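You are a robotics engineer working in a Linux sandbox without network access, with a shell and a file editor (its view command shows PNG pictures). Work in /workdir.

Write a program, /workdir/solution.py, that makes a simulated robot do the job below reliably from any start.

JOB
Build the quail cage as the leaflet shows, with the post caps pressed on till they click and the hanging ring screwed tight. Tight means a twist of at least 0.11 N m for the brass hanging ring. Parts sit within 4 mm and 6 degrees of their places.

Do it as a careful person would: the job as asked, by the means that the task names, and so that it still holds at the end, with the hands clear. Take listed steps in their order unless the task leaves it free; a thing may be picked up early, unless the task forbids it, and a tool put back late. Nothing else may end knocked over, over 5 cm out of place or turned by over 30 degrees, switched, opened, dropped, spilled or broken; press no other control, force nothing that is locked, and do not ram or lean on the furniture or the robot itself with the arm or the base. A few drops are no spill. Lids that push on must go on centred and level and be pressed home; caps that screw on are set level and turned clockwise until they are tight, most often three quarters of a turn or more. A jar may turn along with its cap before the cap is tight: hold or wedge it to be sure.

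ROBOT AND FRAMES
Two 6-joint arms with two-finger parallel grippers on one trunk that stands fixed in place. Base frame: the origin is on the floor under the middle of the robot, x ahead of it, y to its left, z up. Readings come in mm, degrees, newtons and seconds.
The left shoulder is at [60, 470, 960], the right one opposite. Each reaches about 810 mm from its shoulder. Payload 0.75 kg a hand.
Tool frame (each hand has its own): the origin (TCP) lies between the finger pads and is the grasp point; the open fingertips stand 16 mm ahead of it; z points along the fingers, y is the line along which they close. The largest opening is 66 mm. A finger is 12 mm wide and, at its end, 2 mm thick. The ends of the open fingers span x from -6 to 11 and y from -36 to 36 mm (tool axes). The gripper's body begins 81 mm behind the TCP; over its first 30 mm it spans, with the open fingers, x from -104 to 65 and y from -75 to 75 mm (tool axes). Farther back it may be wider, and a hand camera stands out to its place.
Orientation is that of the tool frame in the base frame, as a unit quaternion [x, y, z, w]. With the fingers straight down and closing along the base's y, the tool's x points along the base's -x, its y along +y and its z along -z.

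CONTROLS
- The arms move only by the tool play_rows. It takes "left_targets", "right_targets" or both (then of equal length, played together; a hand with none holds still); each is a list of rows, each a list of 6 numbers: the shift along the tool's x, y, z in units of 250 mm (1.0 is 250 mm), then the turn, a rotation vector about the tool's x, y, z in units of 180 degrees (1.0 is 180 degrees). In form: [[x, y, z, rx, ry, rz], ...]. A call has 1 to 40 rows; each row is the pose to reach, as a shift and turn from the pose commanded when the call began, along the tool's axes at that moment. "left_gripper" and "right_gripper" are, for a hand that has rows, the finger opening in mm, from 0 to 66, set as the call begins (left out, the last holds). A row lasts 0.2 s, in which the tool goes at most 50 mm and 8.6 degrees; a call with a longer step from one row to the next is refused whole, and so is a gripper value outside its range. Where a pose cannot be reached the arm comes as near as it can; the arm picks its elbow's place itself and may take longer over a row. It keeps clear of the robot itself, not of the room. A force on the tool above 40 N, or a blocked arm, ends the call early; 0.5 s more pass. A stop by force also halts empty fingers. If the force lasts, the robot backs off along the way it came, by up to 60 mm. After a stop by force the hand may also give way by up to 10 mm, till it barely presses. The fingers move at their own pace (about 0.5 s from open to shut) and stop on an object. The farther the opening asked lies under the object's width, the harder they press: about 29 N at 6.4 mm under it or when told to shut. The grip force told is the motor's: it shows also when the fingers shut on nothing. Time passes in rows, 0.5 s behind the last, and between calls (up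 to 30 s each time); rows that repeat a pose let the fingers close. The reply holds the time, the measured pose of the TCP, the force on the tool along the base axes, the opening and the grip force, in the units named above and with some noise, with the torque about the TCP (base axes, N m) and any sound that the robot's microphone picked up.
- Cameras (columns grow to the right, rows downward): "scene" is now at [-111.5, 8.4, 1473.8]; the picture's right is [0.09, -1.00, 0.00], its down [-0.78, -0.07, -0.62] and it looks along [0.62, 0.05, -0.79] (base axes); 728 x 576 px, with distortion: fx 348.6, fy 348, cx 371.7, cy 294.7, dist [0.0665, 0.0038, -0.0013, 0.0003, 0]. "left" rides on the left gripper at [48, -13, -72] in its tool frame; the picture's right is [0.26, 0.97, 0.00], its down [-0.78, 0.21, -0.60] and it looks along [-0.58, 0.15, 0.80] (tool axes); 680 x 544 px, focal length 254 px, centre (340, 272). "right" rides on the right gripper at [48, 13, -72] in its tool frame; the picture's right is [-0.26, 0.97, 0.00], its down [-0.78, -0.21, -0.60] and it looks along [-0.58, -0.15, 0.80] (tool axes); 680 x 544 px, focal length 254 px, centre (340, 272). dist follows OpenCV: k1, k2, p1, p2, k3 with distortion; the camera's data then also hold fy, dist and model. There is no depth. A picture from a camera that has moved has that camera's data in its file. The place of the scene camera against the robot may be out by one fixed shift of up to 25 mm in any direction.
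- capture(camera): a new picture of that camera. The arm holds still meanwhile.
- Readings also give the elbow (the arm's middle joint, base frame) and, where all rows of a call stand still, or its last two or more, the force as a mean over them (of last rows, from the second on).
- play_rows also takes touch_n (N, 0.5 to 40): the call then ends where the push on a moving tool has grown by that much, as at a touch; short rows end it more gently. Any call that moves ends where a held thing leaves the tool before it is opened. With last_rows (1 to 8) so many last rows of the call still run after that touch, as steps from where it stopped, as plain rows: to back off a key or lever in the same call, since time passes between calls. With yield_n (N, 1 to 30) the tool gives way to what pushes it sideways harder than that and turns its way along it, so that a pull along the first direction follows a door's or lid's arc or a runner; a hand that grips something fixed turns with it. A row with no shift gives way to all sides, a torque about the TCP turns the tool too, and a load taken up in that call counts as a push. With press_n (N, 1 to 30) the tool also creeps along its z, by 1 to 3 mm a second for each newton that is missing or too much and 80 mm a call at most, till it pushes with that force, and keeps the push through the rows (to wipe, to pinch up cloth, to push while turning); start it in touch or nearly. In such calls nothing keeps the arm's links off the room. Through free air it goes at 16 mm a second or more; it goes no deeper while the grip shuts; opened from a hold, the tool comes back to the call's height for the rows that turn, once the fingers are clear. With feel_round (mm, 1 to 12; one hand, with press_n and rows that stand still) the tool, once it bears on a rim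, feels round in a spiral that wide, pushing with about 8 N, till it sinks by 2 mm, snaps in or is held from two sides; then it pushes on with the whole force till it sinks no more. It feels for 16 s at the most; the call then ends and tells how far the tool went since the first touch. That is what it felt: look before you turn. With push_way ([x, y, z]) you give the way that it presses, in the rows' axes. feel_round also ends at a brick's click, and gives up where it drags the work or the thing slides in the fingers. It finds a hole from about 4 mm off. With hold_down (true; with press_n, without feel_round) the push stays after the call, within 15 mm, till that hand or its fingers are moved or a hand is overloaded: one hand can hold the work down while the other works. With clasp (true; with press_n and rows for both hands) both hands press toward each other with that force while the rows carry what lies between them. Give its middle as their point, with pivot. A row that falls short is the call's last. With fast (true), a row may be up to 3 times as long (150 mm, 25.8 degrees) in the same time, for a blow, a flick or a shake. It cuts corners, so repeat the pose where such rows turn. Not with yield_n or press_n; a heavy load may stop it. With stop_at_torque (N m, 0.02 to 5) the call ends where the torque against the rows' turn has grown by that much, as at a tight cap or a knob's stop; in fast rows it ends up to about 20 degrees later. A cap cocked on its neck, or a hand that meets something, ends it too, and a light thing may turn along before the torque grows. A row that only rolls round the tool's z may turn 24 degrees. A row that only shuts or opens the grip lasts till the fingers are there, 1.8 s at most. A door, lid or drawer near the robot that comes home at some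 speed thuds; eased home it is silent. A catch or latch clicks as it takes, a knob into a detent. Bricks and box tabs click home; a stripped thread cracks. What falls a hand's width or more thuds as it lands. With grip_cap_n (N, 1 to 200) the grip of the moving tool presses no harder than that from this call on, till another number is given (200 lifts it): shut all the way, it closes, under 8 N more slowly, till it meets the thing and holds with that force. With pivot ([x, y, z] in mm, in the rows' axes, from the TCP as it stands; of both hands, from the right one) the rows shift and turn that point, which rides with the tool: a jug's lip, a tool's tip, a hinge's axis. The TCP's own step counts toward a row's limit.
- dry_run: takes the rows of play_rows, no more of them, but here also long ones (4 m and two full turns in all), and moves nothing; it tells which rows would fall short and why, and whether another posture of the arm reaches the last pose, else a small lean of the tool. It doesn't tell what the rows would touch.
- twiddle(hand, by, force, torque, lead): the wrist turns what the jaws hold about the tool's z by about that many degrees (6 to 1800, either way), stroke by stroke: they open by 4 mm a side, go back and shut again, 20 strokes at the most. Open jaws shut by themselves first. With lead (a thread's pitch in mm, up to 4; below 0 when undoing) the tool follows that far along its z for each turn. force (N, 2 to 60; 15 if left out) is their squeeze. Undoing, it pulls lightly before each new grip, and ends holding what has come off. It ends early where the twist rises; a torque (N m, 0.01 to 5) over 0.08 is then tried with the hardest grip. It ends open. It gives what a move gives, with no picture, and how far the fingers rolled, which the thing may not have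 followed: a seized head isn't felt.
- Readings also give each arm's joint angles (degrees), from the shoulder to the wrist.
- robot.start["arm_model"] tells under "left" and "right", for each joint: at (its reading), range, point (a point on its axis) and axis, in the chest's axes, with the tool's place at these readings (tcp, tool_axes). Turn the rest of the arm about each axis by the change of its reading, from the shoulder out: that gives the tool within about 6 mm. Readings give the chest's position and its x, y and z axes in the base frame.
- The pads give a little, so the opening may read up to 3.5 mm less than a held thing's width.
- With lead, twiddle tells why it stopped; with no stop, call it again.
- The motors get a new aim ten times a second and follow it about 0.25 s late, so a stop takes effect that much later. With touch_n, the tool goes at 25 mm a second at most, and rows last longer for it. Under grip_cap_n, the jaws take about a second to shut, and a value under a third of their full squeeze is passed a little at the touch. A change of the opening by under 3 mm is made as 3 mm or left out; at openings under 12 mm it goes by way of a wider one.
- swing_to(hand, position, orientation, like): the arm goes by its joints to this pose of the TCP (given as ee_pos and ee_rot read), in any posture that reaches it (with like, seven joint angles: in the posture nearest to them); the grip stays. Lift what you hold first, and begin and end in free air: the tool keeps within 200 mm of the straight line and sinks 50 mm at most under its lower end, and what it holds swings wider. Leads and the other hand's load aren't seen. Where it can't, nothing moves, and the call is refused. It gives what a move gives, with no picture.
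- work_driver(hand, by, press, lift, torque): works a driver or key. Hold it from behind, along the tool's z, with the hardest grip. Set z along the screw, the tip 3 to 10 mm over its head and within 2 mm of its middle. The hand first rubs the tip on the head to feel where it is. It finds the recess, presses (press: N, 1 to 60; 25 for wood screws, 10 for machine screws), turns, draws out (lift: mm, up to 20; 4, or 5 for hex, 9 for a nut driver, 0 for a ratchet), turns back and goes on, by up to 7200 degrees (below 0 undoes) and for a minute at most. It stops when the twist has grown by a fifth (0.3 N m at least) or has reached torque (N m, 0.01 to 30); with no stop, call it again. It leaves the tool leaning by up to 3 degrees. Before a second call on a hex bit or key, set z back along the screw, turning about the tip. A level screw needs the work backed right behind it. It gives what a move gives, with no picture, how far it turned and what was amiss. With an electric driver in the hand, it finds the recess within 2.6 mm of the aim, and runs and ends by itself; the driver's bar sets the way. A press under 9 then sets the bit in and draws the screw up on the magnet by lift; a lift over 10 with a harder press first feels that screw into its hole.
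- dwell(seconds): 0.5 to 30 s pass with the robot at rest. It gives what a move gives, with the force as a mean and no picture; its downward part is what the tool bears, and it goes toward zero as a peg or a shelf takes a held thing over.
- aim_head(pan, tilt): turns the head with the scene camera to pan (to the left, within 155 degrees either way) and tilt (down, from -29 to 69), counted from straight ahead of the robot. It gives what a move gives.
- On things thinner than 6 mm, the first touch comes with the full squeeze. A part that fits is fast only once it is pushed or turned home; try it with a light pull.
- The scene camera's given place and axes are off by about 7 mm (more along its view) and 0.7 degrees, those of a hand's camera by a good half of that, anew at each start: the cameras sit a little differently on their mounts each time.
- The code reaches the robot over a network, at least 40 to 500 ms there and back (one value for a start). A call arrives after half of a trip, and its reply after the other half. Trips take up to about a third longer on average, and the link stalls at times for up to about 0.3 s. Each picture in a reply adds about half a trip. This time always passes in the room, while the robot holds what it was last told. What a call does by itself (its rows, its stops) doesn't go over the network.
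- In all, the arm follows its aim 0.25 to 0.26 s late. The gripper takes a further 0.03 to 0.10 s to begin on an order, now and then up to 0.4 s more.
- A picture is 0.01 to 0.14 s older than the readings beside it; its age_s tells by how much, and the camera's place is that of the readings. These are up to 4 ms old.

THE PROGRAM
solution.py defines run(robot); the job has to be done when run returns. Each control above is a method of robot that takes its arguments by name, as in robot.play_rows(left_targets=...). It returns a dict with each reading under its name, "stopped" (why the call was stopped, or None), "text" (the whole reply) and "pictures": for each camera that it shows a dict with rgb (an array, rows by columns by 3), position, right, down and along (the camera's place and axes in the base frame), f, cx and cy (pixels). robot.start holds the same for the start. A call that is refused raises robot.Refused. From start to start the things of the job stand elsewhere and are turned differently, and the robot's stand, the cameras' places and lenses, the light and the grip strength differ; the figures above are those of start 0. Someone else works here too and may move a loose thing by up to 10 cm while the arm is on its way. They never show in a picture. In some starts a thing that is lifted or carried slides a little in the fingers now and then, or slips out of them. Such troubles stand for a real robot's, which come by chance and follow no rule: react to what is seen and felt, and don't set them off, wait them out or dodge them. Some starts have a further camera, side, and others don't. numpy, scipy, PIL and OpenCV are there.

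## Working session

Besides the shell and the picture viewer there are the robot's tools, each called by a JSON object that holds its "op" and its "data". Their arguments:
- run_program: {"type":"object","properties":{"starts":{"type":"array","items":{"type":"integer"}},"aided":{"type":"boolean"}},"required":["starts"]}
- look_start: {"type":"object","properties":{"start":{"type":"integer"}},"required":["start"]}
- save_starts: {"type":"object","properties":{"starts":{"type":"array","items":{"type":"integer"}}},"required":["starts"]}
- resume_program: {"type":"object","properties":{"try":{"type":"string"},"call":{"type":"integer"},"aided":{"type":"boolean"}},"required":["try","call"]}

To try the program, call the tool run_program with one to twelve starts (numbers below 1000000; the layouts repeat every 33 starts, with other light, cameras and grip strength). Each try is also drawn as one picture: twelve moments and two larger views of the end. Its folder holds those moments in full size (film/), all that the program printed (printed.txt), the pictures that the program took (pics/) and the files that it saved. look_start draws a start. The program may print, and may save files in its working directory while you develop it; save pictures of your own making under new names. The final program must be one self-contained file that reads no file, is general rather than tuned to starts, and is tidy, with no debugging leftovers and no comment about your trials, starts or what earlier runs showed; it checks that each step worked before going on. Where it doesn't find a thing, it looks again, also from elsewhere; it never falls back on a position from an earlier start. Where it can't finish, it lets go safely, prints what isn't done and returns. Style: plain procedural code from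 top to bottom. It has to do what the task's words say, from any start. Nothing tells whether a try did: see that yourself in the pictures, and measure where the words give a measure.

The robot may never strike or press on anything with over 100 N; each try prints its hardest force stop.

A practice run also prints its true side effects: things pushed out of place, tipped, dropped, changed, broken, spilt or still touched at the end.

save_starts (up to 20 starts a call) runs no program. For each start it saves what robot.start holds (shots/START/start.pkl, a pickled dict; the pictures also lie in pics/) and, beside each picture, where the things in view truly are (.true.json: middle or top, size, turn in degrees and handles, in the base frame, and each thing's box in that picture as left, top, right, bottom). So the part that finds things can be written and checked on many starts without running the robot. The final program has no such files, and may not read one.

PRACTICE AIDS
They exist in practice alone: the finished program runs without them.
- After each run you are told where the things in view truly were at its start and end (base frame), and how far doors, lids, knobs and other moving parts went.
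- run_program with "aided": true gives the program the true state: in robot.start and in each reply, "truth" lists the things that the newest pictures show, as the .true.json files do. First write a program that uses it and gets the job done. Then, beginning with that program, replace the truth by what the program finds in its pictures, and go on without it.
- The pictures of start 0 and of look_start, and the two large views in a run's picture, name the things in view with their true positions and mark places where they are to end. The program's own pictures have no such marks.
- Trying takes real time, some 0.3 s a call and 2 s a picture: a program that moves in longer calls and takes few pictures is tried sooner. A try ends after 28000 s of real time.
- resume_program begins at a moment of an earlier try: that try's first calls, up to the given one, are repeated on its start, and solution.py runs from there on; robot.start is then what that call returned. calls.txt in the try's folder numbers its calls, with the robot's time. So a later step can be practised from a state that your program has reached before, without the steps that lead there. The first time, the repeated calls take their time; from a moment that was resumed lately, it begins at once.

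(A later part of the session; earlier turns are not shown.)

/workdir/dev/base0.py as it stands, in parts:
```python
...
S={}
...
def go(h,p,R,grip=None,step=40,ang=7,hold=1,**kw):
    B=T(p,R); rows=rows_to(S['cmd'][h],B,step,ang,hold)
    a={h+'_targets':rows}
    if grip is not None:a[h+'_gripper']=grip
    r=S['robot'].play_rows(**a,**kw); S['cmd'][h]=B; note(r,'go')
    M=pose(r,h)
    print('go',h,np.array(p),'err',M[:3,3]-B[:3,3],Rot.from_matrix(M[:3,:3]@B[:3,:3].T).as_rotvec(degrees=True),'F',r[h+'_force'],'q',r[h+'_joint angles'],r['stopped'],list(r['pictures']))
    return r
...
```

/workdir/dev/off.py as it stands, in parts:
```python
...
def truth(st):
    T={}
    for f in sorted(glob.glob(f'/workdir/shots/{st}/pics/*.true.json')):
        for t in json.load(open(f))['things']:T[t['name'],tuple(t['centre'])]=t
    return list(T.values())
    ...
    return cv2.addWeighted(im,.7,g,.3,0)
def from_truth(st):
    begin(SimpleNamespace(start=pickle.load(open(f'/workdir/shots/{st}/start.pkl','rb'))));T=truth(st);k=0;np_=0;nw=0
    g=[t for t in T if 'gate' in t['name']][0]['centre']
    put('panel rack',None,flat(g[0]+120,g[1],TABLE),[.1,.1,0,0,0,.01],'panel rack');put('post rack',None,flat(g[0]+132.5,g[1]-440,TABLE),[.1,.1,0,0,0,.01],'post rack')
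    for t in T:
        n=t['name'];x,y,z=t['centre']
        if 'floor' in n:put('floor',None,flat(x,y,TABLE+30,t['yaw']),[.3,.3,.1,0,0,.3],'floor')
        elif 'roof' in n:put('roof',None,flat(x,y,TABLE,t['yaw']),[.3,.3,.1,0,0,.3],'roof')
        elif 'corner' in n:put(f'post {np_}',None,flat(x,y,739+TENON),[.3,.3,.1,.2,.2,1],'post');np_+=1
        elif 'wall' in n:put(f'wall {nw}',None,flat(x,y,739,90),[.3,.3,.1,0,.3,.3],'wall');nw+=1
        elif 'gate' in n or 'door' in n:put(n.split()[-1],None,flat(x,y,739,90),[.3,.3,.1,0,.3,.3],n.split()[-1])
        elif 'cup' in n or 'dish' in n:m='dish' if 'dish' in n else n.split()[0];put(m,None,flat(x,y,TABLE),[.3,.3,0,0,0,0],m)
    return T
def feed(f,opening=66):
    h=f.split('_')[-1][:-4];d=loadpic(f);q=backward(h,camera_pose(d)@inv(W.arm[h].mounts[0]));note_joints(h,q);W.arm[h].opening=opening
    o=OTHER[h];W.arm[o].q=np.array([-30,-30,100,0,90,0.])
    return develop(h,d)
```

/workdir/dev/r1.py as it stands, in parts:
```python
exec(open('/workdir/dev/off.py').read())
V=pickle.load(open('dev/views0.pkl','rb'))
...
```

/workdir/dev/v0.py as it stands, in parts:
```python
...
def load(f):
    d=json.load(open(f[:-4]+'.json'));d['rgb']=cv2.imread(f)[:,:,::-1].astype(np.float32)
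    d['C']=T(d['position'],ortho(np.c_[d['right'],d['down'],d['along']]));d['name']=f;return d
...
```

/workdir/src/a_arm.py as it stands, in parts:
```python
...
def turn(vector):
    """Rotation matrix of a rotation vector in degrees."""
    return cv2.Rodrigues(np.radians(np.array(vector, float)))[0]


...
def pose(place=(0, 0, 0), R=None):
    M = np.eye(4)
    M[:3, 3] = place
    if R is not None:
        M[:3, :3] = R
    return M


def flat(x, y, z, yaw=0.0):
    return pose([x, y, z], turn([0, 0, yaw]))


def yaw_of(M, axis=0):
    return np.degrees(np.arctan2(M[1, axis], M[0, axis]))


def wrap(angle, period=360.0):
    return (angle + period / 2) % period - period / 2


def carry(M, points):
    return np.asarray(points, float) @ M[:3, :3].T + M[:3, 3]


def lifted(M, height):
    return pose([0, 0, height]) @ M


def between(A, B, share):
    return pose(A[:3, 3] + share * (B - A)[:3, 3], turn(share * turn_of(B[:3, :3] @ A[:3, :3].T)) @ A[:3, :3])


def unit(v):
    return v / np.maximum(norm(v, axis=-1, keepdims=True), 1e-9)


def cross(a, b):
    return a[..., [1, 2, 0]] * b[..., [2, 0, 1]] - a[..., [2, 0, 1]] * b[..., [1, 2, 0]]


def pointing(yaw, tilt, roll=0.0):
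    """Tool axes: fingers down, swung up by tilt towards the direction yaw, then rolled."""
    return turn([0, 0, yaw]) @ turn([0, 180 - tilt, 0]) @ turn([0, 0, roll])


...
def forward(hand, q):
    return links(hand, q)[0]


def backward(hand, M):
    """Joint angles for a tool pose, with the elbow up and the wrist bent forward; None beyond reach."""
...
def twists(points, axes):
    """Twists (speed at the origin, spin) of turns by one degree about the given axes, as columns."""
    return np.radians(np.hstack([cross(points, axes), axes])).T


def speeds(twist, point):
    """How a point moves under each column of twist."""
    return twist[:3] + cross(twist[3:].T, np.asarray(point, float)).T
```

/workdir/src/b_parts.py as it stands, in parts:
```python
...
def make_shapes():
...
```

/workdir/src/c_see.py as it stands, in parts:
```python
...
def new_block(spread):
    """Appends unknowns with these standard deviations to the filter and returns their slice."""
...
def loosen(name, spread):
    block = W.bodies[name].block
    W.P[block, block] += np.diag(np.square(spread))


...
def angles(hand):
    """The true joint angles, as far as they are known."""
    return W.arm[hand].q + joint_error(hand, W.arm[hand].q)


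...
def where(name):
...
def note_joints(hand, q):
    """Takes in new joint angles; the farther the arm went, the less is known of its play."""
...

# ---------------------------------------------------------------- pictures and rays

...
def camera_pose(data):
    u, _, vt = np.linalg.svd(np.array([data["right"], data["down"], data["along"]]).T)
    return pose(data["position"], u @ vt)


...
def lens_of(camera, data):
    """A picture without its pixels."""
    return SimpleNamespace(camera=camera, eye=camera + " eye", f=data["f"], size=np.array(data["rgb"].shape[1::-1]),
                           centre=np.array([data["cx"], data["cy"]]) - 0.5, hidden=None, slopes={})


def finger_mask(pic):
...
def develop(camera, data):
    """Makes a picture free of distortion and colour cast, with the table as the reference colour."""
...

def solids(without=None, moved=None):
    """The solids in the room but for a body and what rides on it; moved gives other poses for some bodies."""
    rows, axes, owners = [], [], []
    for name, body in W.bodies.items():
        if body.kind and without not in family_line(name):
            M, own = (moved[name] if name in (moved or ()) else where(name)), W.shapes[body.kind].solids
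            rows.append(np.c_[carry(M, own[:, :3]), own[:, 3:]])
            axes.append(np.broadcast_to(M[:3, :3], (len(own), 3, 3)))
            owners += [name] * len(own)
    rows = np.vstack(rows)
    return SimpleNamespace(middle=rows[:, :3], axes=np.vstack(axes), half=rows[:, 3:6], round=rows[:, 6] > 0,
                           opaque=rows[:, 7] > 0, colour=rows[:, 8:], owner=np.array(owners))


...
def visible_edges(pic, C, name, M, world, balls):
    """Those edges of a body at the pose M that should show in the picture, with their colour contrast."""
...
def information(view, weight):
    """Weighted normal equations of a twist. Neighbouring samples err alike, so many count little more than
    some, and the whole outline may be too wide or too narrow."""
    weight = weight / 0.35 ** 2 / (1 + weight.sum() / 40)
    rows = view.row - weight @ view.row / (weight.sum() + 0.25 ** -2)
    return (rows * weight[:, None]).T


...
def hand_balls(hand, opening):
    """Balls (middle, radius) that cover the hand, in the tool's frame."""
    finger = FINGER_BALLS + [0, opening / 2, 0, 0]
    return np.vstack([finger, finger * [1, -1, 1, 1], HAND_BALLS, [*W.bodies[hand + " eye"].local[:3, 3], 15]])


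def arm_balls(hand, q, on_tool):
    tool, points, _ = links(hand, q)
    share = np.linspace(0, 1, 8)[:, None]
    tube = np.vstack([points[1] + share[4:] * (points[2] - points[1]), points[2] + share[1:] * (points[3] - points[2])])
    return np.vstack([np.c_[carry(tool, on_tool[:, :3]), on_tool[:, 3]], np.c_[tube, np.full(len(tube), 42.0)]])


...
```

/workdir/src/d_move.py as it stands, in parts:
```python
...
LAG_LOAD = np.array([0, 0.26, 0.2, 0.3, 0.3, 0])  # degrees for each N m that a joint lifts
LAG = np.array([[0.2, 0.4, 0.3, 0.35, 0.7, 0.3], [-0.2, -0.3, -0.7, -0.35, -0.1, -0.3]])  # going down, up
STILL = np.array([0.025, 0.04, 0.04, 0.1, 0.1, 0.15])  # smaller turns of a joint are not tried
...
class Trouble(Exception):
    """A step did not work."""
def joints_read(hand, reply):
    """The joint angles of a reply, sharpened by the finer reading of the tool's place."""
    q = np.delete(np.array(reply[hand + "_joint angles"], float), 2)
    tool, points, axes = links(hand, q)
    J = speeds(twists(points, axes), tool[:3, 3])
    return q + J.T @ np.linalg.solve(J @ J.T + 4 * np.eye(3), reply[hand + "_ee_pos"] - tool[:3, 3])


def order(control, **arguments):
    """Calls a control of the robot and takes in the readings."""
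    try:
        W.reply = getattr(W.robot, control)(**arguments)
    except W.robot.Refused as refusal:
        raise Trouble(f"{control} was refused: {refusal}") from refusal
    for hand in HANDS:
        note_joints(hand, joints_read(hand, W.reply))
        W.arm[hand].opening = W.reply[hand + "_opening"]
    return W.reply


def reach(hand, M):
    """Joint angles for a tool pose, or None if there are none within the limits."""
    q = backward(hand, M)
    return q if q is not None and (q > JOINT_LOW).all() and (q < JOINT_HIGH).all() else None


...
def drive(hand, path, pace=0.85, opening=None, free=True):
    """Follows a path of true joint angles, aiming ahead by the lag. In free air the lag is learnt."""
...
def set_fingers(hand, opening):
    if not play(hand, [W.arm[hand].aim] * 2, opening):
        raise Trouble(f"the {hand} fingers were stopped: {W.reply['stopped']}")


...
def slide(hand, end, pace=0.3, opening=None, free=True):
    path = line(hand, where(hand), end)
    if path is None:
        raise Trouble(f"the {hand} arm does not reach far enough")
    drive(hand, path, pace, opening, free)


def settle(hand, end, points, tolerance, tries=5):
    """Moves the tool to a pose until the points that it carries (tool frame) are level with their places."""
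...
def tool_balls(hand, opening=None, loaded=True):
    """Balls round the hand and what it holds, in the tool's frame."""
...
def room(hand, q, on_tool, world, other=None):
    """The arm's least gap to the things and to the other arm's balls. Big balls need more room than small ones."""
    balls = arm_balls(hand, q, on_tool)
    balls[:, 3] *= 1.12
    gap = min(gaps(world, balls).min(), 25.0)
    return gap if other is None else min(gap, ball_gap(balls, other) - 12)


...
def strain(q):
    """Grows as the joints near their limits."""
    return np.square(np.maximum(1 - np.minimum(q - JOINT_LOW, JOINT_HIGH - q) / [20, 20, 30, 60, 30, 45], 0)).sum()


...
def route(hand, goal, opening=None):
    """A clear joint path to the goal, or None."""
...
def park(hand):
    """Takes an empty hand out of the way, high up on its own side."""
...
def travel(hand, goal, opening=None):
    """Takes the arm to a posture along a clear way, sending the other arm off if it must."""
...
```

```bash
cd /workdir; sed -i 's/\[\[0.2, 0.4, 0.3, 0.35, 0.7, 0.3\]/[[0.2, 0.4, -0.1, 0.35, 0.7, 0.3]/' src/d_move.py
cat > src/e_look.py <<'E'
# ---------------------------------------------------------------- looking

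def capture(camera):
    data = W.robot.capture(camera=camera)["pictures"][camera]
    if camera in HANDS:
        q = backward(camera, camera_pose(data) @ inv(W.arm[camera].mount))
        if q is not None and np.abs(q - W.arm[camera].q).max() < 3:
            note_joints(camera, q)
    return data


def look(cameras, names):
    """Takes pictures and fits the racks and these bodies. Returns each body's best share of edges found, or None
    where it was not in view."""
    W.pics = [develop(camera, data) for camera, data in [(camera, capture(camera)) for camera in cameras]]
    return refit(["racks"] + names)


def refit(names):
    shares = dict.fromkeys(names)
    for pic in W.pics:
        for name in shares:
            share = fit(pic, name)
            if share is not None:
                shares[name] = max(share, shares[name] or 0)
    return shares


def found(share):
    return share is not None and share >= 0.45


def camera_at(hand, place, target, row, roll):
    """The tool pose that has the camera at this place, seeing the target in this row of its picture."""
    lens, mount = W.arm[hand].lens, W.arm[hand].mount
    ray = unit(mount[:3, :3] @ [0, (row - lens.centre[1]) / lens.f, 1])
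    sight = unit(target - place)
    frames = [np.c_[a, unit(cross(a, b)), cross(a, unit(cross(a, b)))]
              for a, b in ((sight, (SHOULDER[hand] - target) * [1, 1, 0] - 300 * UP), (ray, np.array([1.0, 0, 0])))]
    R = frames[0] @ turn([roll, 0, 0]) @ frames[1].T
    return pose(place - R @ mount[:3, 3], R)


def viewpoints(hand, target, world, other, distances=(150, 330), rises=(10, 75), count=28):
    """Postures, clear of everything, from which the hand's camera sees the target."""
    home, postures = np.degrees(np.arctan2(*(SHOULDER[hand] - target)[1::-1])), []
    on_tool = tool_balls(hand, 66)
    for _ in range(1200):
        azimuth, rise = home + W.dice.uniform(-110, 110), W.dice.uniform(*rises)
        place = target + W.dice.uniform(*distances) * turn([0, 0, azimuth]) @ turn([0, -rise, 0])[:, 0]
        q = reach(hand, camera_at(hand, place, target, W.dice.uniform(110, 240), W.dice.uniform(-180, 180)))
        if q is not None and strain(q) < 1.0 and room(hand, q, on_tool, world, other) > 20:
            postures.append(q)
            if len(postures) == count:
                break
    return postures


def doubt(hand, q, name, M, points, world, balls):
    """How unsure (mm) these points of a body at the pose M would be after a picture from the posture q."""
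    arm = W.arm[hand]
    view = visible_edges(arm.lens, forward(hand, q) @ arm.mount, name, M, world, balls)
    prior = np.hstack([np.vstack([2.5 * np.eye(3), np.zeros((3, 3))]), 2.0 * twists(M[:3, 3], np.eye(3))])
    H = information(view, np.minimum(view.contrast / 40, 1)) @ view.row if len(view.u) >= 16 else np.zeros((6, 6))
    spread = inv(inv(prior @ prior.T) + H)
    levers = [speeds(np.eye(6), point) * [[1], [1], [0.5]] for point in points]
    return np.mean([np.trace(S @ spread @ S.T) for S in levers]) ** 0.5


def watch(hand, subjects, busy, moved=None):
    """Takes a free hand to where its camera best shows the subjects, given as name: points in the room. busy holds
    the balls of the other arm in each posture that it will take, first the one in which it is watched."""
    world, taken = solids(moved=moved), np.vstack(busy)
    poses = {name: moved[name] if name in (moved or ()) else where(name) for name in subjects}
    now = angles(hand)
    postures = viewpoints(hand, np.vstack(list(subjects.values())).mean(0), world, taken)
    if W.arm[hand].opening > 60 and room(hand, now, tool_balls(hand), world, taken) > 14:
        postures.append(now)

    def cost(q):
        unsure = np.mean([doubt(hand, q, name, poses[name], points, world, busy[0]) for name, points in subjects.items()])
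        return unsure + 0.0004 * np.abs(q - now).sum() + 0.1 * strain(q) + 0.08 * (q is not now)

    for q in sorted(postures, key=cost)[:6]:
        if q is now:
            return
        path = route(hand, q, 66)
        if path is not None:
            return drive(hand, path, opening=66)
    park(hand)


E
cat > src/g_handle.py <<'E'
# ---------------------------------------------------------------- planning grasps

ROUND = range(0, 360, 15)
PAD_X, BACK = 2.7, 45.0  # the middle of the pads in the tool's frame; the length of the straight approach


def grasp_set(points, yaws, tilts, best_tilt, width, depth=9.0):
    """Tool poses in a part's frame, each with a cost. The pads meet the points depth ahead of the TCP."""
    grasps = [(pose(point - R @ [PAD_X, 0, depth], R), abs(tilt - best_tilt) / 60 + abs(point[0]) / 80)
              for point in np.array(points, float) for yaw in yaws for tilt in tilts
              for R in (pointing(yaw, tilt), pointing(yaw, tilt, 180))]
    return SimpleNamespace(grasps=grasps, width=width, wide=min(width + 20, 66), ajar=min(width + 14, 66))


def make_grips():
    grips = {name: grasp_set([(0, 0, 24)], ROUND, (0, 12, 24, 36, 48), 0, 2 * r) for name, r in CUP_RADIUS.items()}
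    grips["post"] = grasp_set([(0, 0, POST_TOP - 22)], range(0, 360, 90), range(20, 90, 10), 35, 22, 6)
    for name, h in PANEL_HEIGHT.items():
        grips[name] = grasp_set([(x, 0, h - 6) for x in range(-48, 49, 16)], (0, 180), range(0, 70, 10), 0, 6, 11)
    grips["roof"] = grasp_set([(0, 0, 62)], ROUND, (0, 10, 20, 30, 40, 50), 0, 25)
    grips["cap"] = grasp_set([(0, 0, 9)], ROUND, range(0, 111, 10), 40, 20, 12)
    grips["ring"] = grasp_set([(0, 0, 11)], ROUND, range(0, 111, 10), 60, 22, 12)
    return grips


def awkwardness(hand, tool, rise, on_tool, world, open_world=None):
    """The cost of working at a tool pose, coming along the fingers and leaving upward or the reverse."""
    poses = [tool, lifted(tool, rise), tool @ pose([0, 0, -BACK]), tool @ pose([0, 0, -15]), lifted(tool, rise / 2)]
    postures, gap = [], 25.0
    for M in poses:
        postures.append(reach(hand, M))
        if postures[-1] is None or np.abs(postures[-1] - postures[0]).max() > 75:
            return np.inf
    for k, q in enumerate(postures):
        gap = min(gap, room(hand, q, on_tool, world if k in (1, 4) or open_world is None else open_world))
        if gap < 1.0:
            return np.inf
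    return max(map(strain, postures)) + max(1 - gap / 10, 0)


def seat_for(hand, grasp, job, world, known):
    """The cheapest seat for a part held in this grasp: cost, the seat's number, and the height to let go at."""
    on_tool, options = hand_balls(hand, W.grips[W.bodies[job.name].kind].ajar), []
    for k, seat in enumerate(job.seats()):
        tool = seat @ grasp
        key = hand, np.rint(tool * [20, 20, 20, 0.5]).astype(int).tobytes()
        if key not in known:
            known[key] = np.inf, 0
            for drop in job.drops if reach(hand, lifted(tool, job.hover)) is not None else ():
                cost = awkwardness(hand, lifted(tool, drop), job.hover - drop, on_tool, world)
                if cost < np.inf:
                    known[key] = cost + drop / 20, drop
                    break
        options.append((known[key][0], k, known[key][1]))
    return min(options)


def ways_to_take(name, M, hands=HANDS):
    """The grasps, cheapest first, that may take a body lying at the pose M, judged by reach alone."""
    options = []
    for grasp, cost in W.grips[W.bodies[name].kind].grasps:
        tool = M @ grasp
        if abs(tool[2, 1]) < 0.2 and tool[2, 2] < 0.02:
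            postures = [(hand, reach(hand, tool)) for hand in hands]
            options += [(cost + strain(q), cost, hand, grasp) for hand, q in postures if q is not None]
    return sorted(options, key=lambda option: option[0])


def rise_of(name):
    """How far a part is lifted straight up to come free."""
    return 45 if W.bodies[name].kind in PANEL_HEIGHT else 35


def plan(job, M=None):
    """The best hand and grasp for taking a part from the pose M to one of the job's seats, or None."""
    name, best, known = job.name, None, {}
    M = where(name) if M is None else M
    world, open_world = solids(without=name), solids(moved={name: M})
    for least, cost, hand, grasp in ways_to_take(name, M):
        if best and least > best.cost - 0.15:
            break
        placing, seat, drop = seat_for(hand, grasp, job, world, known)
        if least + placing < (best.cost if best else np.inf):
            on_tool = hand_balls(hand, W.grips[W.bodies[name].kind].wide)
            cost += placing + awkwardness(hand, M @ grasp, rise_of(name), on_tool, world, open_world)
            if cost < (best.cost if best else np.inf):
                best = SimpleNamespace(cost=cost, hand=hand, grasp=grasp, seat=seat, drop=drop)
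    return best


# ---------------------------------------------------------------- taking and setting down

TIPS = [(PAD_X, 0, 12)]
SLIP = [0.8, 0.1, 0.8, 0.2, 1.0, 0.2]  # how a part may shift in the fingers between two looks


def landmarks():
    return ["floor"] + [name for name in W.placed if W.bodies[name].kind in ("post", "roof")]


def take(name, hand, grasp):
    """Closes the fingers, which stand open before the part, on it."""
    arm, grip = W.arm[hand], W.grips[W.bodies[name].kind]
    slide(hand, where(name) @ grasp @ pose([0, 0, -22]))
    look([hand], landmarks() + [name])
    tool = where(name) @ grasp
    settle(hand, tool @ pose([0, 0, -16]), TIPS, 1.5, 2)
    slide(hand, tool, 0.2)
    settle(hand, tool, TIPS, 0.9, 3)
    set_fingers(hand, 0)
    if not grip.width - 5 < arm.opening < grip.width + 3:
        raise Trouble(f"the fingers missed the {name}")
    local = inv(where(hand)) @ where(name)
    across = local[:3, :3] @ grasp[:3, 1]
    local[:3, :3] = turn(np.degrees(cross(across, np.array([0, 1.0, 0])))) @ local[:3, :3]
    point = carry(grasp, TIPS)[0]
    local[:3, 3] = carry(inv(where(hand)) @ where(name), point) * [1, 0, 1] - local[:3, :3] @ point
    arm.held = name
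    put(name, hand, local, [1, 0.4, 1, 1, 1.5, 1])


def tool_for(hand, seat):
    """The tool pose that has the held part at the seat."""
    return seat @ inv(where(W.arm[hand].held)) @ where(hand)


def height_over(name, seat):
    return where(name)[2, 3] - seat[2, 3]


def lower(hand, job, seat, drop):
    """Lowers the held part in steps towards its seat. Returns the height at which it came to rest."""
    name = job.name
    heights = [job.entry + 2.5, job.entry, job.entry - 2.5, job.entry - 5.5, job.entry - 10]
    heights = [h for h in heights if h > drop + 2] + list(np.arange(drop + 2, job.entry - 14, 30)[::-1]) + [drop - 0.5]
    for height in heights:
        if height < job.entry - 6:
            seat = pose((where(name) - seat)[:3, 3] * [0.7, 0.7, 0]) @ seat
        slide(hand, tool_for(hand, lifted(seat, height)), 0.2, free=height > job.entry)
        if height_over(name, seat) > height + 2.5:
            break
    return height_over(name, seat)


def set_down(hand, job, choice):
    name, cameras = job.name, [hand, OTHER[hand]] if job.mates else [hand]

    def seat():
        return job.seats()[choice.seat]

    goal = reach(hand, tool_for(hand, lifted(seat(), job.hover)))
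    if goal is None:
        raise Trouble(f"the {name} cannot be brought to its place")
    travel(hand, goal)
    for height in [job.hover, job.entry + 7] if job.mates else []:
        slide(hand, tool_for(hand, lifted(seat(), height)))
        loosen(name, SLIP)
        look(cameras, landmarks() + job.mates + [name])
    for _ in range(4):
        keys = carry(inv(where(hand)) @ where(name), job.keys)
        settle(hand, tool_for(hand, lifted(seat(), job.entry + 5)), keys, 0.8, 3)
        if lower(hand, job, seat(), choice.drop) < choice.drop + 2.5:
            return
        slide(hand, tool_for(hand, lifted(seat(), job.entry + 8)), 0.2, free=False)
        loosen(name, SLIP)
        loosen("floor", [0.5, 0.5, 0, 0, 0, 0.3])
        look(cameras, landmarks() + job.mates + [name])
    raise Trouble(f"the {name} does not go into its place")


def let_go(hand, parent, M, spread):
    """Opens the fingers and draws them back; the part is then taken to lie at the pose M."""
    arm, name = W.arm[hand], W.arm[hand].held
    set_fingers(hand, W.grips[W.bodies[name].kind].ajar)
    arm.held = None
    put(name, parent, inv(where(parent)) @ M, spread)
    slide(hand, where(hand) @ pose([0, 0, -BACK]))


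def bring(job):
    """Takes a part and sets it down on one of the job's seats."""
    name, choice = job.name, plan(job)
    if choice is None:
        raise Trouble(f"no grasp brings the {name} to its place")
    hand, grip = choice.hand, W.grips[W.bodies[name].kind]
    travel(hand, reach(hand, where(name) @ choice.grasp @ pose([0, 0, -BACK])), grip.wide)
    if job.mates:
        seat = job.seats()[choice.seat]
        postures = [backward(hand, M @ choice.grasp) for M in (lifted(seat, job.entry + 7), lifted(seat, job.hover),
                                                               lifted(seat, choice.drop), where(name))]
        above, keys = lifted(seat, job.entry + 7), carry(lifted(seat, job.entry), job.keys)
        subjects = {mate: keys[[norm(keys - where(mate)[:3, 3], axis=1).argmin()]] for mate in job.mates}
        watch(OTHER[hand], {**subjects, name: keys}, [arm_balls(hand, q, hand_balls(hand, grip.ajar)) for q in postures],
              {name: above})
    look([hand], landmarks() + [name])
    take(name, hand, choice.grasp)
    slide(hand, lifted(where(hand), rise_of(name)), 0.2, free=False)
    set_down(hand, job, choice)
    let_go(hand, job.base, job.seats()[choice.seat], job.play)
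    loosen("floor", [0.7, 0.7, 0, 0, 0, 0.3])
    look([hand, OTHER[hand]], landmarks() + [name])


E
cat > src/h_job.py <<'E'
# ---------------------------------------------------------------- the steps of the leaflet

def new_job(name, seats, entry, base="floor", mates=(), keys=((0, 0, 0),), hover=None, drops=(0,),
            play=(0.5, 0.5, 1, 0.5, 0.5, 1)):
    """A part and where it is to go. seats() gives the poses that will do; entry is the height over the seat at
    which it meets its mates, with its points keys; it is carried in at the height hover and may be let go at the
    heights drops; play is how much it may then lie off its seat on the body base."""
    return SimpleNamespace(name=name, seats=seats, entry=entry, base=base, mates=list(mates), keys=np.array(keys, float),
                           hover=hover or entry + 18, drops=drops, play=play)


def spun(M, yaws):
    return [M @ flat(0, 0, 0, yaw) for yaw in yaws]


def floor_goal():
    racks, floor = where("racks"), where("floor")
    y = np.clip(55.0, racks[1, 3] - 35, racks[1, 3] + 55)
    return flat(racks[0, 3] + 345, y, floor[2, 3], yaw_of(floor) - wrap(yaw_of(floor) - yaw_of(racks), 90))


def floor_way():
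    floor, goal = where("floor"), floor_goal()
    return [pose(between(floor, goal, t)[:3, 3], between(floor, goal, min(1.6 * t, 1))[:3, :3])
            for t in np.linspace(0, 1, 13)]


def drag_floor():
    """Pinches the wood between two wells and draws the floor to the front of the table."""
    way, world, options = floor_way(), solids(without="floor"), []
    wells = [np.array(well) for well in WELLS.values()]
    for a, b in zip(wells, wells[1:] + wells[:1]):
        across = unit((b - a) * [1, 1, 0])
        width = norm((b - a)[:2]) - a[2] - b[2]
        point = a * [1, 1, 0] + across * (a[2] + width / 2) - 8 * UP
        yaw = np.degrees(np.arctan2(across[1], across[0]))
        for grasp, cost in grasp_set([point], (yaw - 90, yaw + 90), range(0, 45, 8), 0, width, 16).grasps:
            for hand in HANDS:
                on_tool = hand_balls(hand, width + 16)
                total = cost + max(awkwardness(hand, M @ grasp, 10, on_tool, world) for M in way[::3])
                options.append((total, hand, grasp, width))
    cost, hand, grasp, width = min(options, key=lambda option: option[0])
    if cost == np.inf:
        raise Trouble("no grasp moves the floor")
    travel(hand, reach(hand, where("floor") @ grasp @ pose([0, 0, -BACK])), width + 16)
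    look([hand], ["floor"])
    settle(hand, where("floor") @ grasp @ pose([0, 0, -16]), TIPS, 1.5, 3)
    slide(hand, where("floor") @ grasp, 0.2)
    set_fingers(hand, 0)
    way = floor_way()
    drive(hand, [backward(hand, M @ grasp) for M in way[1:]], 0.25, free=False)
    set_fingers(hand, width + 14)
    put("floor", None, way[-1], [5, 5, 0.2, 0, 0, 6])
    slide(hand, where(hand) @ pose([0, 0, -BACK]))
    slide(hand, lifted(where(hand), 60), 0.6)
    look([hand], ["floor"])


def cup_job(name):
    x, y, _ = WELLS[name]
    return new_job(name, lambda: spun(where("floor") @ pose([x, y, -WELL_DEPTH]), ROUND), WELL_DEPTH,
                   mates=["floor"], hover=WELL_DEPTH + 36)


def post_job(name, corner):
    return new_job(name, lambda: spun(where("floor") @ pose(CORNER * corner), range(0, 360, 90)), TENON,
                   mates=["floor"], keys=[(0, 0, -TENON)], hover=TENON + 32, play=(0.3, 0.3, 1, 1, 1, 1.5))


def panel_job(name, posts, rest=0.0):
    def seats():
        a, b = (carry(where(post), [0, 0, POST_TOP]) for post in posts)
        yaw = np.degrees(np.arctan2(*(b - a)[1::-1]))
        return spun(flat(*(a + b)[:2] / 2, where("floor")[2, 3] + rest, yaw), (0, 180))

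    return new_job(name, seats, POST_TOP - rest, mates=posts, keys=[(-78, 0, 0), (78, 0, 0)],
                   hover=PEG_TOP - rest + 12, drops=range(0, 70, 8), play=(0.7, 0.7, 2, 0.7, 0.3, 0.5))


def roof_job(posts):
    def seats():
        floor = where("floor")
        pegs = carry(inv(floor), [carry(where(post), [0, 0, PEG_TOP]) for post in posts])
        twist = np.degrees(np.mean([cross(corner, peg)[2] for corner, peg in zip(QUARTERS, pegs)]) / (2 * CORNER))
        return spun(floor @ flat(*pegs.mean(0)[:2], POST_TOP, twist), range(0, 360, 90))

    return new_job("roof", seats, PEG_TOP - POST_TOP, mates=posts, keys=CORNER * np.array(QUARTERS),
                   play=(0.7, 0.7, 1, 0.3, 0.3, 0.4))


E
cat > src/z_run.py <<'E'
def begin(robot):
    start = robot.start
    W.robot, W.x, W.P, W.bodies, W.arm, W.placed = robot, np.zeros(0), np.zeros((0, 0)), {}, {}, []
    W.shapes, W.grips, W.dice = make_shapes(), make_grips(), np.random.default_rng(0)
    W.gain = {camera: np.ones(3) for camera in HANDS + ("scene",)}
    put("trunk", None, np.eye(4), np.zeros(6), "trunk")
    put("scene eye", None, camera_pose(start["pictures"]["scene"]), [14, 14, 14, 0.7, 0.7, 0.7])
    for hand in HANDS:
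        q = joints_read(hand, start)
        mount = inv(forward(hand, q)) @ camera_pose(start["pictures"][hand])
        arm = W.arm[hand] = SimpleNamespace(
            q=q, aim=q, way=np.zeros(6, int), lag=LAG.copy(), anchored=False, opening=start[hand + "_opening"],
            held=None, mount=mount, lens=lens_of(hand, start["pictures"][hand]), offset=new_block(JOINT_OFFSET),
            flex=new_block(JOINT_FLEX), play=new_block(JOINT_PLAY))
        put(hand + " eye", hand, mount, [4.5, 4.5, 5.5, 0.35, 0.35, 0.35])
        arm.lens.hidden = finger_mask(arm.lens)


E
python3 - <<'E'
s=open('/workdir/dev/off.py').read()
a=s.index('def from_truth');b=s.index('def feed')
s=s[:a]+'''def from_truth(st):
    begin(SimpleNamespace(start=pickle.load(open(f'/workdir/shots/{st}/start.pkl','rb'))));T=truth(st);load_truth(T,.3);return T
'''+s[b:].replace('mounts[0]','mount')+"exec(open('/workdir/dev/tru.py').read())\n"
open('/workdir/dev/off.py','w').write(s)
E
cat > dev/tru.py <<'E'
def load_truth(T,s=1.):
    g=[t for t in T if 'gate' in t['name']][0]['centre']
    put('racks',None,flat(g[0]-360,g[1]-260,TABLE),[s,s,0.1,0,0,.05],'racks')
    put('leaflet','racks',pose([700,-32,0],turn([0,17,0])),np.zeros(6),'leaflet')
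    for k in range(4):put(f'post {k}','racks',POST_SLOTS[k],[.3,.3,.1,.7,.7,1],'post')
    for k,n in enumerate(['gate','door','wall 0','wall 1','wall 2']):put(n,'racks',PANEL_SLOTS[k],[.5,1,.1,.1,.7,.3],n.split()[0])
    for t in T:
        n=t['name'];x,y,z=t['centre']
        if 'floor' in n:put('floor',None,flat(x,y,TABLE+30,t['yaw']),[s,s,.1,0,0,s],'floor')
        elif 'roof' in n:put('roof',None,flat(x,y,TABLE,t['yaw']),[s,s,.1,0,0,s],'roof')
        elif 'cup' in n or 'dish' in n:m='dish' if 'dish' in n else n.split()[0];put(m,None,flat(x,y,TABLE),[s,s,0,0,0,0],m)
E
cat > dev/kin.py <<'E'
# kinematic feasibility of the plans on all layouts
exec(open('/workdir/dev/off.py').read())
def desc(c):
    if c is None:return 'NONE'
    return '%s%.1f/t%d%s'%(c.hand[0],c.cost,np.degrees(np.arccos(-c.grasp[2,2])).round(),'/d%d'%c.drop if c.drop else '')
def do(job):
    t=time.time();c=plan(job);k=c.seat if c else 0
    put(job.name,job.base,inv(where(job.base))@job.seats()[k],np.zeros(6));print(job.name.replace(' ',''),desc(c),end=' ');TT.append(time.time()-t)
seen=set()
for st in map(int,sys.argv[1:]):
    from_truth(st);TT=[];print(st,where('racks')[:2,3],end=' ')
    put('floor',None,floor_goal(),np.zeros(6));F=where('floor')
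    for n in('dish','blue','yellow'):
        if norm((where(n)-F)[:2,3],np.inf)<135:put(n,None,flat(F[0,3]+190,F[1,3]+{'dish':0,'blue':90,'yellow':-90}[n],TABLE),np.zeros(6))
    for n in('dish','blue','yellow'):do(cup_job(n))
    order_=sorted(range(4),key=lambda k:-norm(carry(F,CORNER*QUARTERS[k])-SHOULDER['right']));posts=[None]*4
    for i,k in enumerate(order_):posts[k]=f'post {i}';do(post_job(posts[k],QUARTERS[k]))
    for i,(a,b) in enumerate([(1,2),(0,1),(3,0)]):do(panel_job(f'wall {i}',[posts[a],posts[b]]))
    do(panel_job('gate',posts[2:]));do(panel_job('door',posts[2:],46));do(roof_job(posts));print('T%.1f'%max(TT),flush=True)
E
(python3 dev/kin.py 0 1 2 7 & python3 dev/kin.py 8 10 12 21 > /tmp/k2; wait; cat /tmp/k2)
```

```text
0 [ 0. 90.] 8 [ 50. 140.] Traceback (most recent call last):
  File "/workdir/dev/kin.py", line 15, in <module>
    for n in('dish','blue','yellow'):do(cup_job(n))
                                     ~~^^^^^^^^^^^^
  File "/workdir/dev/kin.py", line 7, in do
    t=time.time();c=plan(job);k=c.seat if c else 0
                    ~~~~^^^^^
  File "/workdir/src/g_handle.py", line 78, in plan
    world, open_world = solids(without=name), solids(moved={name: M})
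                                              ~~~~~~^^^^^^^^^^^^^^^^^
  File "/workdir/src/c_see.py", line 155, in solids
    rows = np.vstack(rows)
    return _nx.concatenate(arrs, 0, dtype=dtype, casting=casting)
           ~~~~~~~~~~~~~~~^^^^^^^^^^^^^^^^^^^^^^^^^^^^^^^^^^^^^^^
ValueError: need at least one array to concatenate
Traceback (most recent call last):
  File "/workdir/dev/kin.py", line 15, in <module>
    for n in('dish','blue','yellow'):do(cup_job(n))
                                     ~~^^^^^^^^^^^^
  File "/workdir/dev/kin.py", line 7, in do
    t=time.time();c=plan(job);k=c.seat if c else 0
                    ~~~~^^^^^
  File "/workdir/src/g_handle.py", line 78, in plan
    world, open_world = solids(without=name), solids(moved={name: M})
                                              ~~~~~~^^^^^^^^^^^^^^^^^
  File "/workdir/src/c_see.py", line 155, in solids
    rows = np.vstack(rows)
ValueError: need at least one array to concatenate
```

```bash
cd /workdir; sed -i 's/def solids(without=None, moved=None)/def solids(without="", moved=None)/' src/c_see.py; (python3 dev/kin.py 0 1 2 7 & python3 dev/kin.py 8 10 12 21 > /tmp/k2; wait; cat /tmp/k2)
```

```text
0 [ 0. 90.] dish l1.1/t0 blue l1.1/t24 yellow NONE post0 l0.2/t40 post1 r0.1/t30 post2 r0.1/t30 post3 r0.4/t50 wall0 l0.2/t0 wall1 l0.1/t0 wall2 l0.5/t30 gate l3.4/t20/d16 door l0.7/t30 roof r0.7/t20 T0.5
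1 [ 50. -60.] dish r1.3/t12 blue NONE yellow r1.9/t24 post0 NONE post1 r0.1/t30 post2 r0.1/t30 post3 r0.1/t30 wall0 NONE wall1 l0.6/t20 wall2 l3.6/t50 gate l5.2/t30/d64 door l0.9/t40 roof r0.6/t20 T0.5
2 [  0. -10.] dish l2.7/t36 blue NONE yellow r2.7/t36 post0 NONE post1 r0.1/t30 post2 r0.1/t30 post3 r0.1/t30 wall0 l1.2/t50 wall1 l0.3/t0 wall2 l0.5/t20 gate l2.8/t20/d16 door l0.4/t20 roof r0.6/t20 T0.5
7 [50. 90.] dish r1.5/t24 blue l0.7/t0 yellow NONE post0 NONE post1 r0.1/t40 post2 r0.1/t40 post3 NONE wall0 l1.2/t50 wall1 l0.2/t10 wall2 l2.5/t40 gate l4.1/t10/d48 door l0.6/t30 roof r1.3/t40 T0.5
8 [ 50. 140.] dish l1.8/t24 blue l1.0/t12 yellow l0.7/t0 post0 l0.2/t40 post1 r0.6/t50 post2 r0.9/t50 post3 NONE wall0 l0.2/t0 wall1 l0.1/t0 wall2 l5.4/t40/d24 gate l2.8/t20/d16 door l0.5/t20 roof r1.0/t40 T0.5
10 [ 50. 140.] dish l1.8/t24 blue l1.0/t12 yellow NONE post0 l0.2/t40 post1 r0.6/t50 post2 r0.9/t50 post3 NONE wall0 l0.2/t0 wall1 l0.1/t0 wall2 l5.4/t40/d24 gate l2.8/t20/d16 door l0.5/t20 roof r1.6/t40 T0.5
12 [ 0. 40.] dish r1.3/t12 blue l1.4/t12 yellow NONE post0 NONE post1 r0.1/t30 post2 r0.1/t30 post3 r0.1/t30 wall0 l0.6/t30 wall1 l1.1/t40 wall2 l0.3/t10 gate l2.7/t20/d16 door l0.0/t0 roof r0.7/t20 T0.8
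21 [  0. 140.] dish r2.0/t36 blue l0.8/t0 yellow l0.8/t0 post0 l0.1/t30 post1 r0.2/t40 post2 r0.2/t40 post3 r1.4/t60 wall0 l0.1/t0 wall1 l0.4/t20 wall2 l0.6/t20 gate l2.8/t20/d16 door l0.0/t0 roof r0.9/t40 T0.8
```

```bash
cd /workdir; cat > dev/kin.py <<'E'
# kinematic feasibility of the plans for floor places
exec(open('/workdir/dev/off.py').read())
def desc(c):
    if c is None:return 'NONE'
    return '%s%.1f/%d%s'%(c.hand[0],c.cost,np.degrees(np.arccos(-c.grasp[2,2])).round(),'/d%d'%c.drop if c.drop else '')
def do(job,keep=True):
    c=plan(job);k=c.seat if c else 0
    if keep:put(job.name,job.base,inv(where(job.base))@job.seats()[k],np.zeros(6))
    print(desc(c),end=' ')
for a in sys.argv[1:]:
  x0,yc=map(int,a.split(','))
  for dy in(-45,-10,25,60):
    from_truth(0);put('racks',None,flat(x0,yc,TABLE),np.zeros(6));put('roof',None,flat(x0+600,yc-400,TABLE),np.zeros(6));print(x0,yc,'y',yc+dy,end=' P ')
    put('floor',None,flat(x0+333,yc+dy,TABLE+30),np.zeros(6));F=where('floor')
    for n in WELLS:put(n,'floor',pose([*WELLS[n][:2],-12]),np.zeros(6))
    order_=sorted(range(4),key=lambda k:-norm(carry(F,CORNER*QUARTERS[k])-SHOULDER['right']));posts=[None]*4
    for i,k in enumerate(order_):posts[k]=f'post {i}';do(post_job(posts[k],QUARTERS[k]))
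    print('W',end=' ')
    for i,(a,b) in enumerate([(1,2),(0,1),(3,0)]):do(panel_job(f'wall {i}',[posts[a],posts[b]]))
    print('G',end=' ')
    for i in range(3):put(f'wall {i}',None,flat(2000,0,0),np.zeros(6))
    for a,b in((1,2),(0,1),(3,0),(2,3)):do(panel_job('gate',[posts[a],posts[b]]),False)
    print('R',end=' ');do(roof_job(posts));print(flush=True)
E
(python3 dev/kin.py 0,-10 0,40 0,90 0,140 & python3 dev/kin.py 50,-60 50,90 50,140 > /tmp/k2; wait; cat /tmp/k2)
```

```text
0 -10 y -55 P r0.1/30 r0.1/30 r0.1/30 r0.1/30 W l0.5/20 l0.4/20 l1.1/40 G l2.8/20/d16 l2.8/20/d16 l4.9/20/d56 NONE R r0.3/0 
0 -10 y -20 P r0.2/40 r0.1/30 r0.1/30 r0.1/30 W l0.4/20 l0.3/10 l1.0/40 G l2.8/20/d16 l2.8/20/d16 l4.4/10/d48 NONE R r0.4/10 
0 -10 y 15 P r0.9/50 r0.1/30 r0.1/30 r0.1/30 W l0.2/10 l0.2/0 l0.7/30 G l2.8/0/d40 l2.8/20/d16 l3.3/20/d16 l5.5/30/d64 R r0.5/10 
0 -10 y 50 P NONE r0.1/30 r0.1/30 r0.1/30 W l0.2/0 l0.1/0 l0.6/30 G l2.8/0/d40 l2.8/20/d16 l2.8/20/d16 l3.4/20/d16 R r0.6/20 
0 40 y -5 P r0.3/50 r0.1/30 r0.1/30 r0.1/30 W l0.3/10 l0.3/10 l0.9/30 G l2.7/20/d16 l2.7/20/d16 l4.1/10/d48 NONE R r0.4/10 
0 40 y 30 P NONE r0.1/30 r0.1/30 r0.1/30 W l0.2/10 l0.2/0 l0.6/30 G l2.8/20/d16 l2.7/20/d16 l2.8/20/d16 l4.8/20/d56 R r0.6/20 
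0 40 y 65 P NONE r0.1/30 r0.1/30 r0.1/30 W l0.2/0 l0.1/0 l0.5/20 G l2.8/0/d40 l2.7/20/d16 l2.7/20/d16 l2.9/20/d16 R r0.8/30 
0 40 y 100 P NONE r0.2/40 r0.1/30 r0.1/30 W l0.1/0 l0.1/0 l0.4/20 G l2.8/0/d40 l2.8/20/d16 l2.7/20/d16 l2.7/20/d16 R r0.8/30 
0 90 y 45 P l0.2/40 r0.1/30 r0.1/30 r0.4/50 W l0.3/0 l0.1/0 l0.6/30 G l2.7/20/d16 l2.7/20/d16 l2.7/20/d16 l3.8/20/d16 R r0.6/20 
0 90 y 80 P l0.2/40 r0.2/40 r0.1/30 r0.4/50 W l0.1/0 l0.1/0 l0.4/20 G l2.8/20/d16 l2.7/20/d16 l2.7/20/d16 l2.7/20/d16 R r0.8/30 
0 90 y 115 P l0.2/40 r0.4/40 r0.1/30 r0.4/50 W l0.1/0 l0.1/0 l0.3/10 G l2.8/10/d24 l2.8/20/d16 l2.7/20/d16 l2.7/20/d16 R r0.9/40 
0 90 y 150 P l0.2/40 r0.8/50 r0.1/40 r0.4/50 W l0.1/0 l0.1/0 l0.3/10 G l2.8/10/d24 l2.8/10/d24 l2.7/20/d16 l2.7/20/d16 R r1.1/40 
0 140 y 95 P l0.1/30 r0.1/40 r0.2/40 r1.4/60 W l0.1/0 l0.1/0 l0.4/20 G l2.8/20/d16 l2.7/20/d16 l2.7/20/d16 l2.7/20/d16 R r0.8/30 
0 140 y 130 P l0.1/30 l0.3/50 r0.2/40 r1.4/60 W l0.1/0 l0.1/0 l0.3/10 G l2.8/10/d24 l2.8/20/d16 l2.7/20/d16 l2.7/20/d16 R r0.9/40 
0 140 y 165 P l0.1/30 l0.5/50 r0.3/50 r1.5/60 W l0.1/0 l0.1/0 l0.3/0 G l2.8/10/d24 l2.8/10/d24 l2.7/20/d16 l2.7/20/d16 R r1.2/50 
0 140 y 200 P l0.1/30 l0.4/50 l1.7/60 r1.8/70 W l0.1/0 l0.1/0 l0.2/0 G l2.8/0/d40 l2.8/0/d40 l2.7/20/d16 l2.7/20/d16 R r1.6/50 
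50 -60 y -105 P r0.1/30 r0.1/30 r0.1/30 r0.1/30 W l1.0/30 l1.1/40 l4.0/60/d8 G l4.8/20/d56 l4.4/10/d48 NONE NONE R r0.5/10 
50 -60 y -70 P r0.2/40 r0.1/30 r0.1/30 r0.1/30 W l0.9/30 l0.7/30 l3.7/50/d8 G l3.3/20/d16 l2.8/20/d16 NONE NONE R r0.5/10 
50 -60 y -35 P r0.6/50 r0.1/30 r0.1/30 r0.1/30 W l0.5/20 l0.6/20 l3.6/50 G l2.7/20/d16 l2.7/20/d16 l5.4/30/d64 NONE R r0.5/10 
50 -60 y 0 P NONE r0.1/30 r0.1/30 r0.1/30 W l0.4/20 l0.6/20 l3.6/50 G l2.7/20/d16 l2.7/20/d16 l4.7/20/d56 NONE R r0.6/20 
50 90 y 45 P NONE r0.1/30 r0.1/40 NONE W l0.2/10 l0.3/0 l2.5/40 G l2.7/20/d16 l2.7/20/d16 l4.0/10/d48 l4.9/20/d56 R r0.8/30 
50 90 y 80 P NONE r0.1/40 r0.1/40 NONE W l0.2/0 l0.2/0 l2.5/40 G l2.7/20/d16 l2.7/20/d16 l2.8/20/d16 l3.2/20/d16 R r0.9/40 
50 90 y 115 P NONE r0.6/50 r0.2/40 NONE W l0.1/0 l0.1/0 l2.5/40 G l2.7/20/d16 l2.7/20/d16 l2.7/20/d16 l2.7/20/d16 R r1.0/40 
50 90 y 150 P NONE r1.6/60 r1.1/60 NONE W l0.1/0 l0.1/0 l2.5/40 G l2.8/20/d16 l2.8/20/d16 l2.7/20/d16 l2.7/20/d16 R r1.2/50 
50 140 y 95 P l0.2/40 r0.5/50 r0.9/50 NONE W l0.2/0 l0.1/0 l5.4/40/d24 G l2.7/20/d16 l2.7/20/d16 l2.7/20/d16 l2.8/20/d16 R r1.0/40 
50 140 y 130 P l0.2/40 r1.1/50 r0.9/60 NONE W l0.1/0 l0.1/0 l5.4/40/d24 G l2.7/20/d16 l2.7/20/d16 l2.7/20/d16 l2.7/20/d16 R r1.2/40 
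50 140 y 165 P l0.2/40 l1.5/60 NONE NONE W l0.1/0 l0.1/0 l5.4/40/d24 G l2.8/20/d16 l2.8/20/d16 l2.7/20/d16 l2.7/20/d16 R r1.2/50 
50 140 y 200 P l0.2/40 l1.5/60 NONE NONE W l0.1/0 l0.1/0 l5.4/40/d24 G l2.8/20/d16 l2.8/0/d40 l2.7/20/d16 l2.7/20/d16 R NONE 
```

```bash
cd /workdir; cat > dev/k2.py <<'E'
exec(open('/workdir/dev/off.py').read())
from_truth(0);x0,yc=50,90;put('racks',None,flat(x0,yc,TABLE),np.zeros(6));put('roof',None,flat(x0+600,yc-400,TABLE),np.zeros(6))
put('floor',None,flat(x0+333,80,TABLE+30),np.zeros(6))
for i in range(3):put(f'post {i}',None,flat(2000,0,0),np.zeros(6))
w=solids(without='post 3')
for M,yaw in((where('post 3'),0),(where('post 3'),90),(where('floor')@pose([85,85,0]),90)):
  for t in(40,50,60,70,80):
    R=pointing(yaw,t);tool=M@pose(np.array([0,0,118])-R@[2.7,0,6],R);q=backward('right',tool);q2=backward('right',lifted(tool,45))
    print(yaw,t,q,q2,q is not None and room('right',q,hand_balls('right',42),w))
E
python3 dev/k2.py
```

```text
0 40 [ 40.19  60.13  35.03 -29.99  56.09  50.76] [ 40.19  59.66  27.35 -27.69  63.23  46.21] -6.635020564821836
0 50 [ 41.86  54.85  50.29 -47.31  44.07  67.86] [ 41.86  51.94  47.15 -43.19  48.33  61.91] -4.240137401837089
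0 60 [ 43.31  53.42  59.   -69.51  39.36  89.44] [ 43.31  49.52  57.51 -63.71  41.5   81.82] -3.4737946231678123
0 70 [ 44.44  54.32  64.01 -91.5   41.16 110.54] [ 44.44  49.68  63.78 -85.95  41.27 103.16] -5.478945970434943
0 80 [  45.17   57.03   66.   -108.44   47.41  126.14] [  45.17   51.76   66.97 -104.56   46.18  120.47] -9.13971724853802
90 40 None None False
90 50 None None False
90 60 None None False
90 70 None None False
90 80 None None False
90 40 None None False
90 50 None None False
90 60 None None False
90 70 [ 47.33  72.75  24.48  68.38  43.25 -78.96] [ 47.33  69.56  22.27  63.34  45.46 -71.91] -7.648910594044757
90 80 [  46.69   72.4    31.91   90.75   42.5  -100.31] [ 46.69  67.37  33.31  86.8   42.58 -94.96] -7.647758812572306
```

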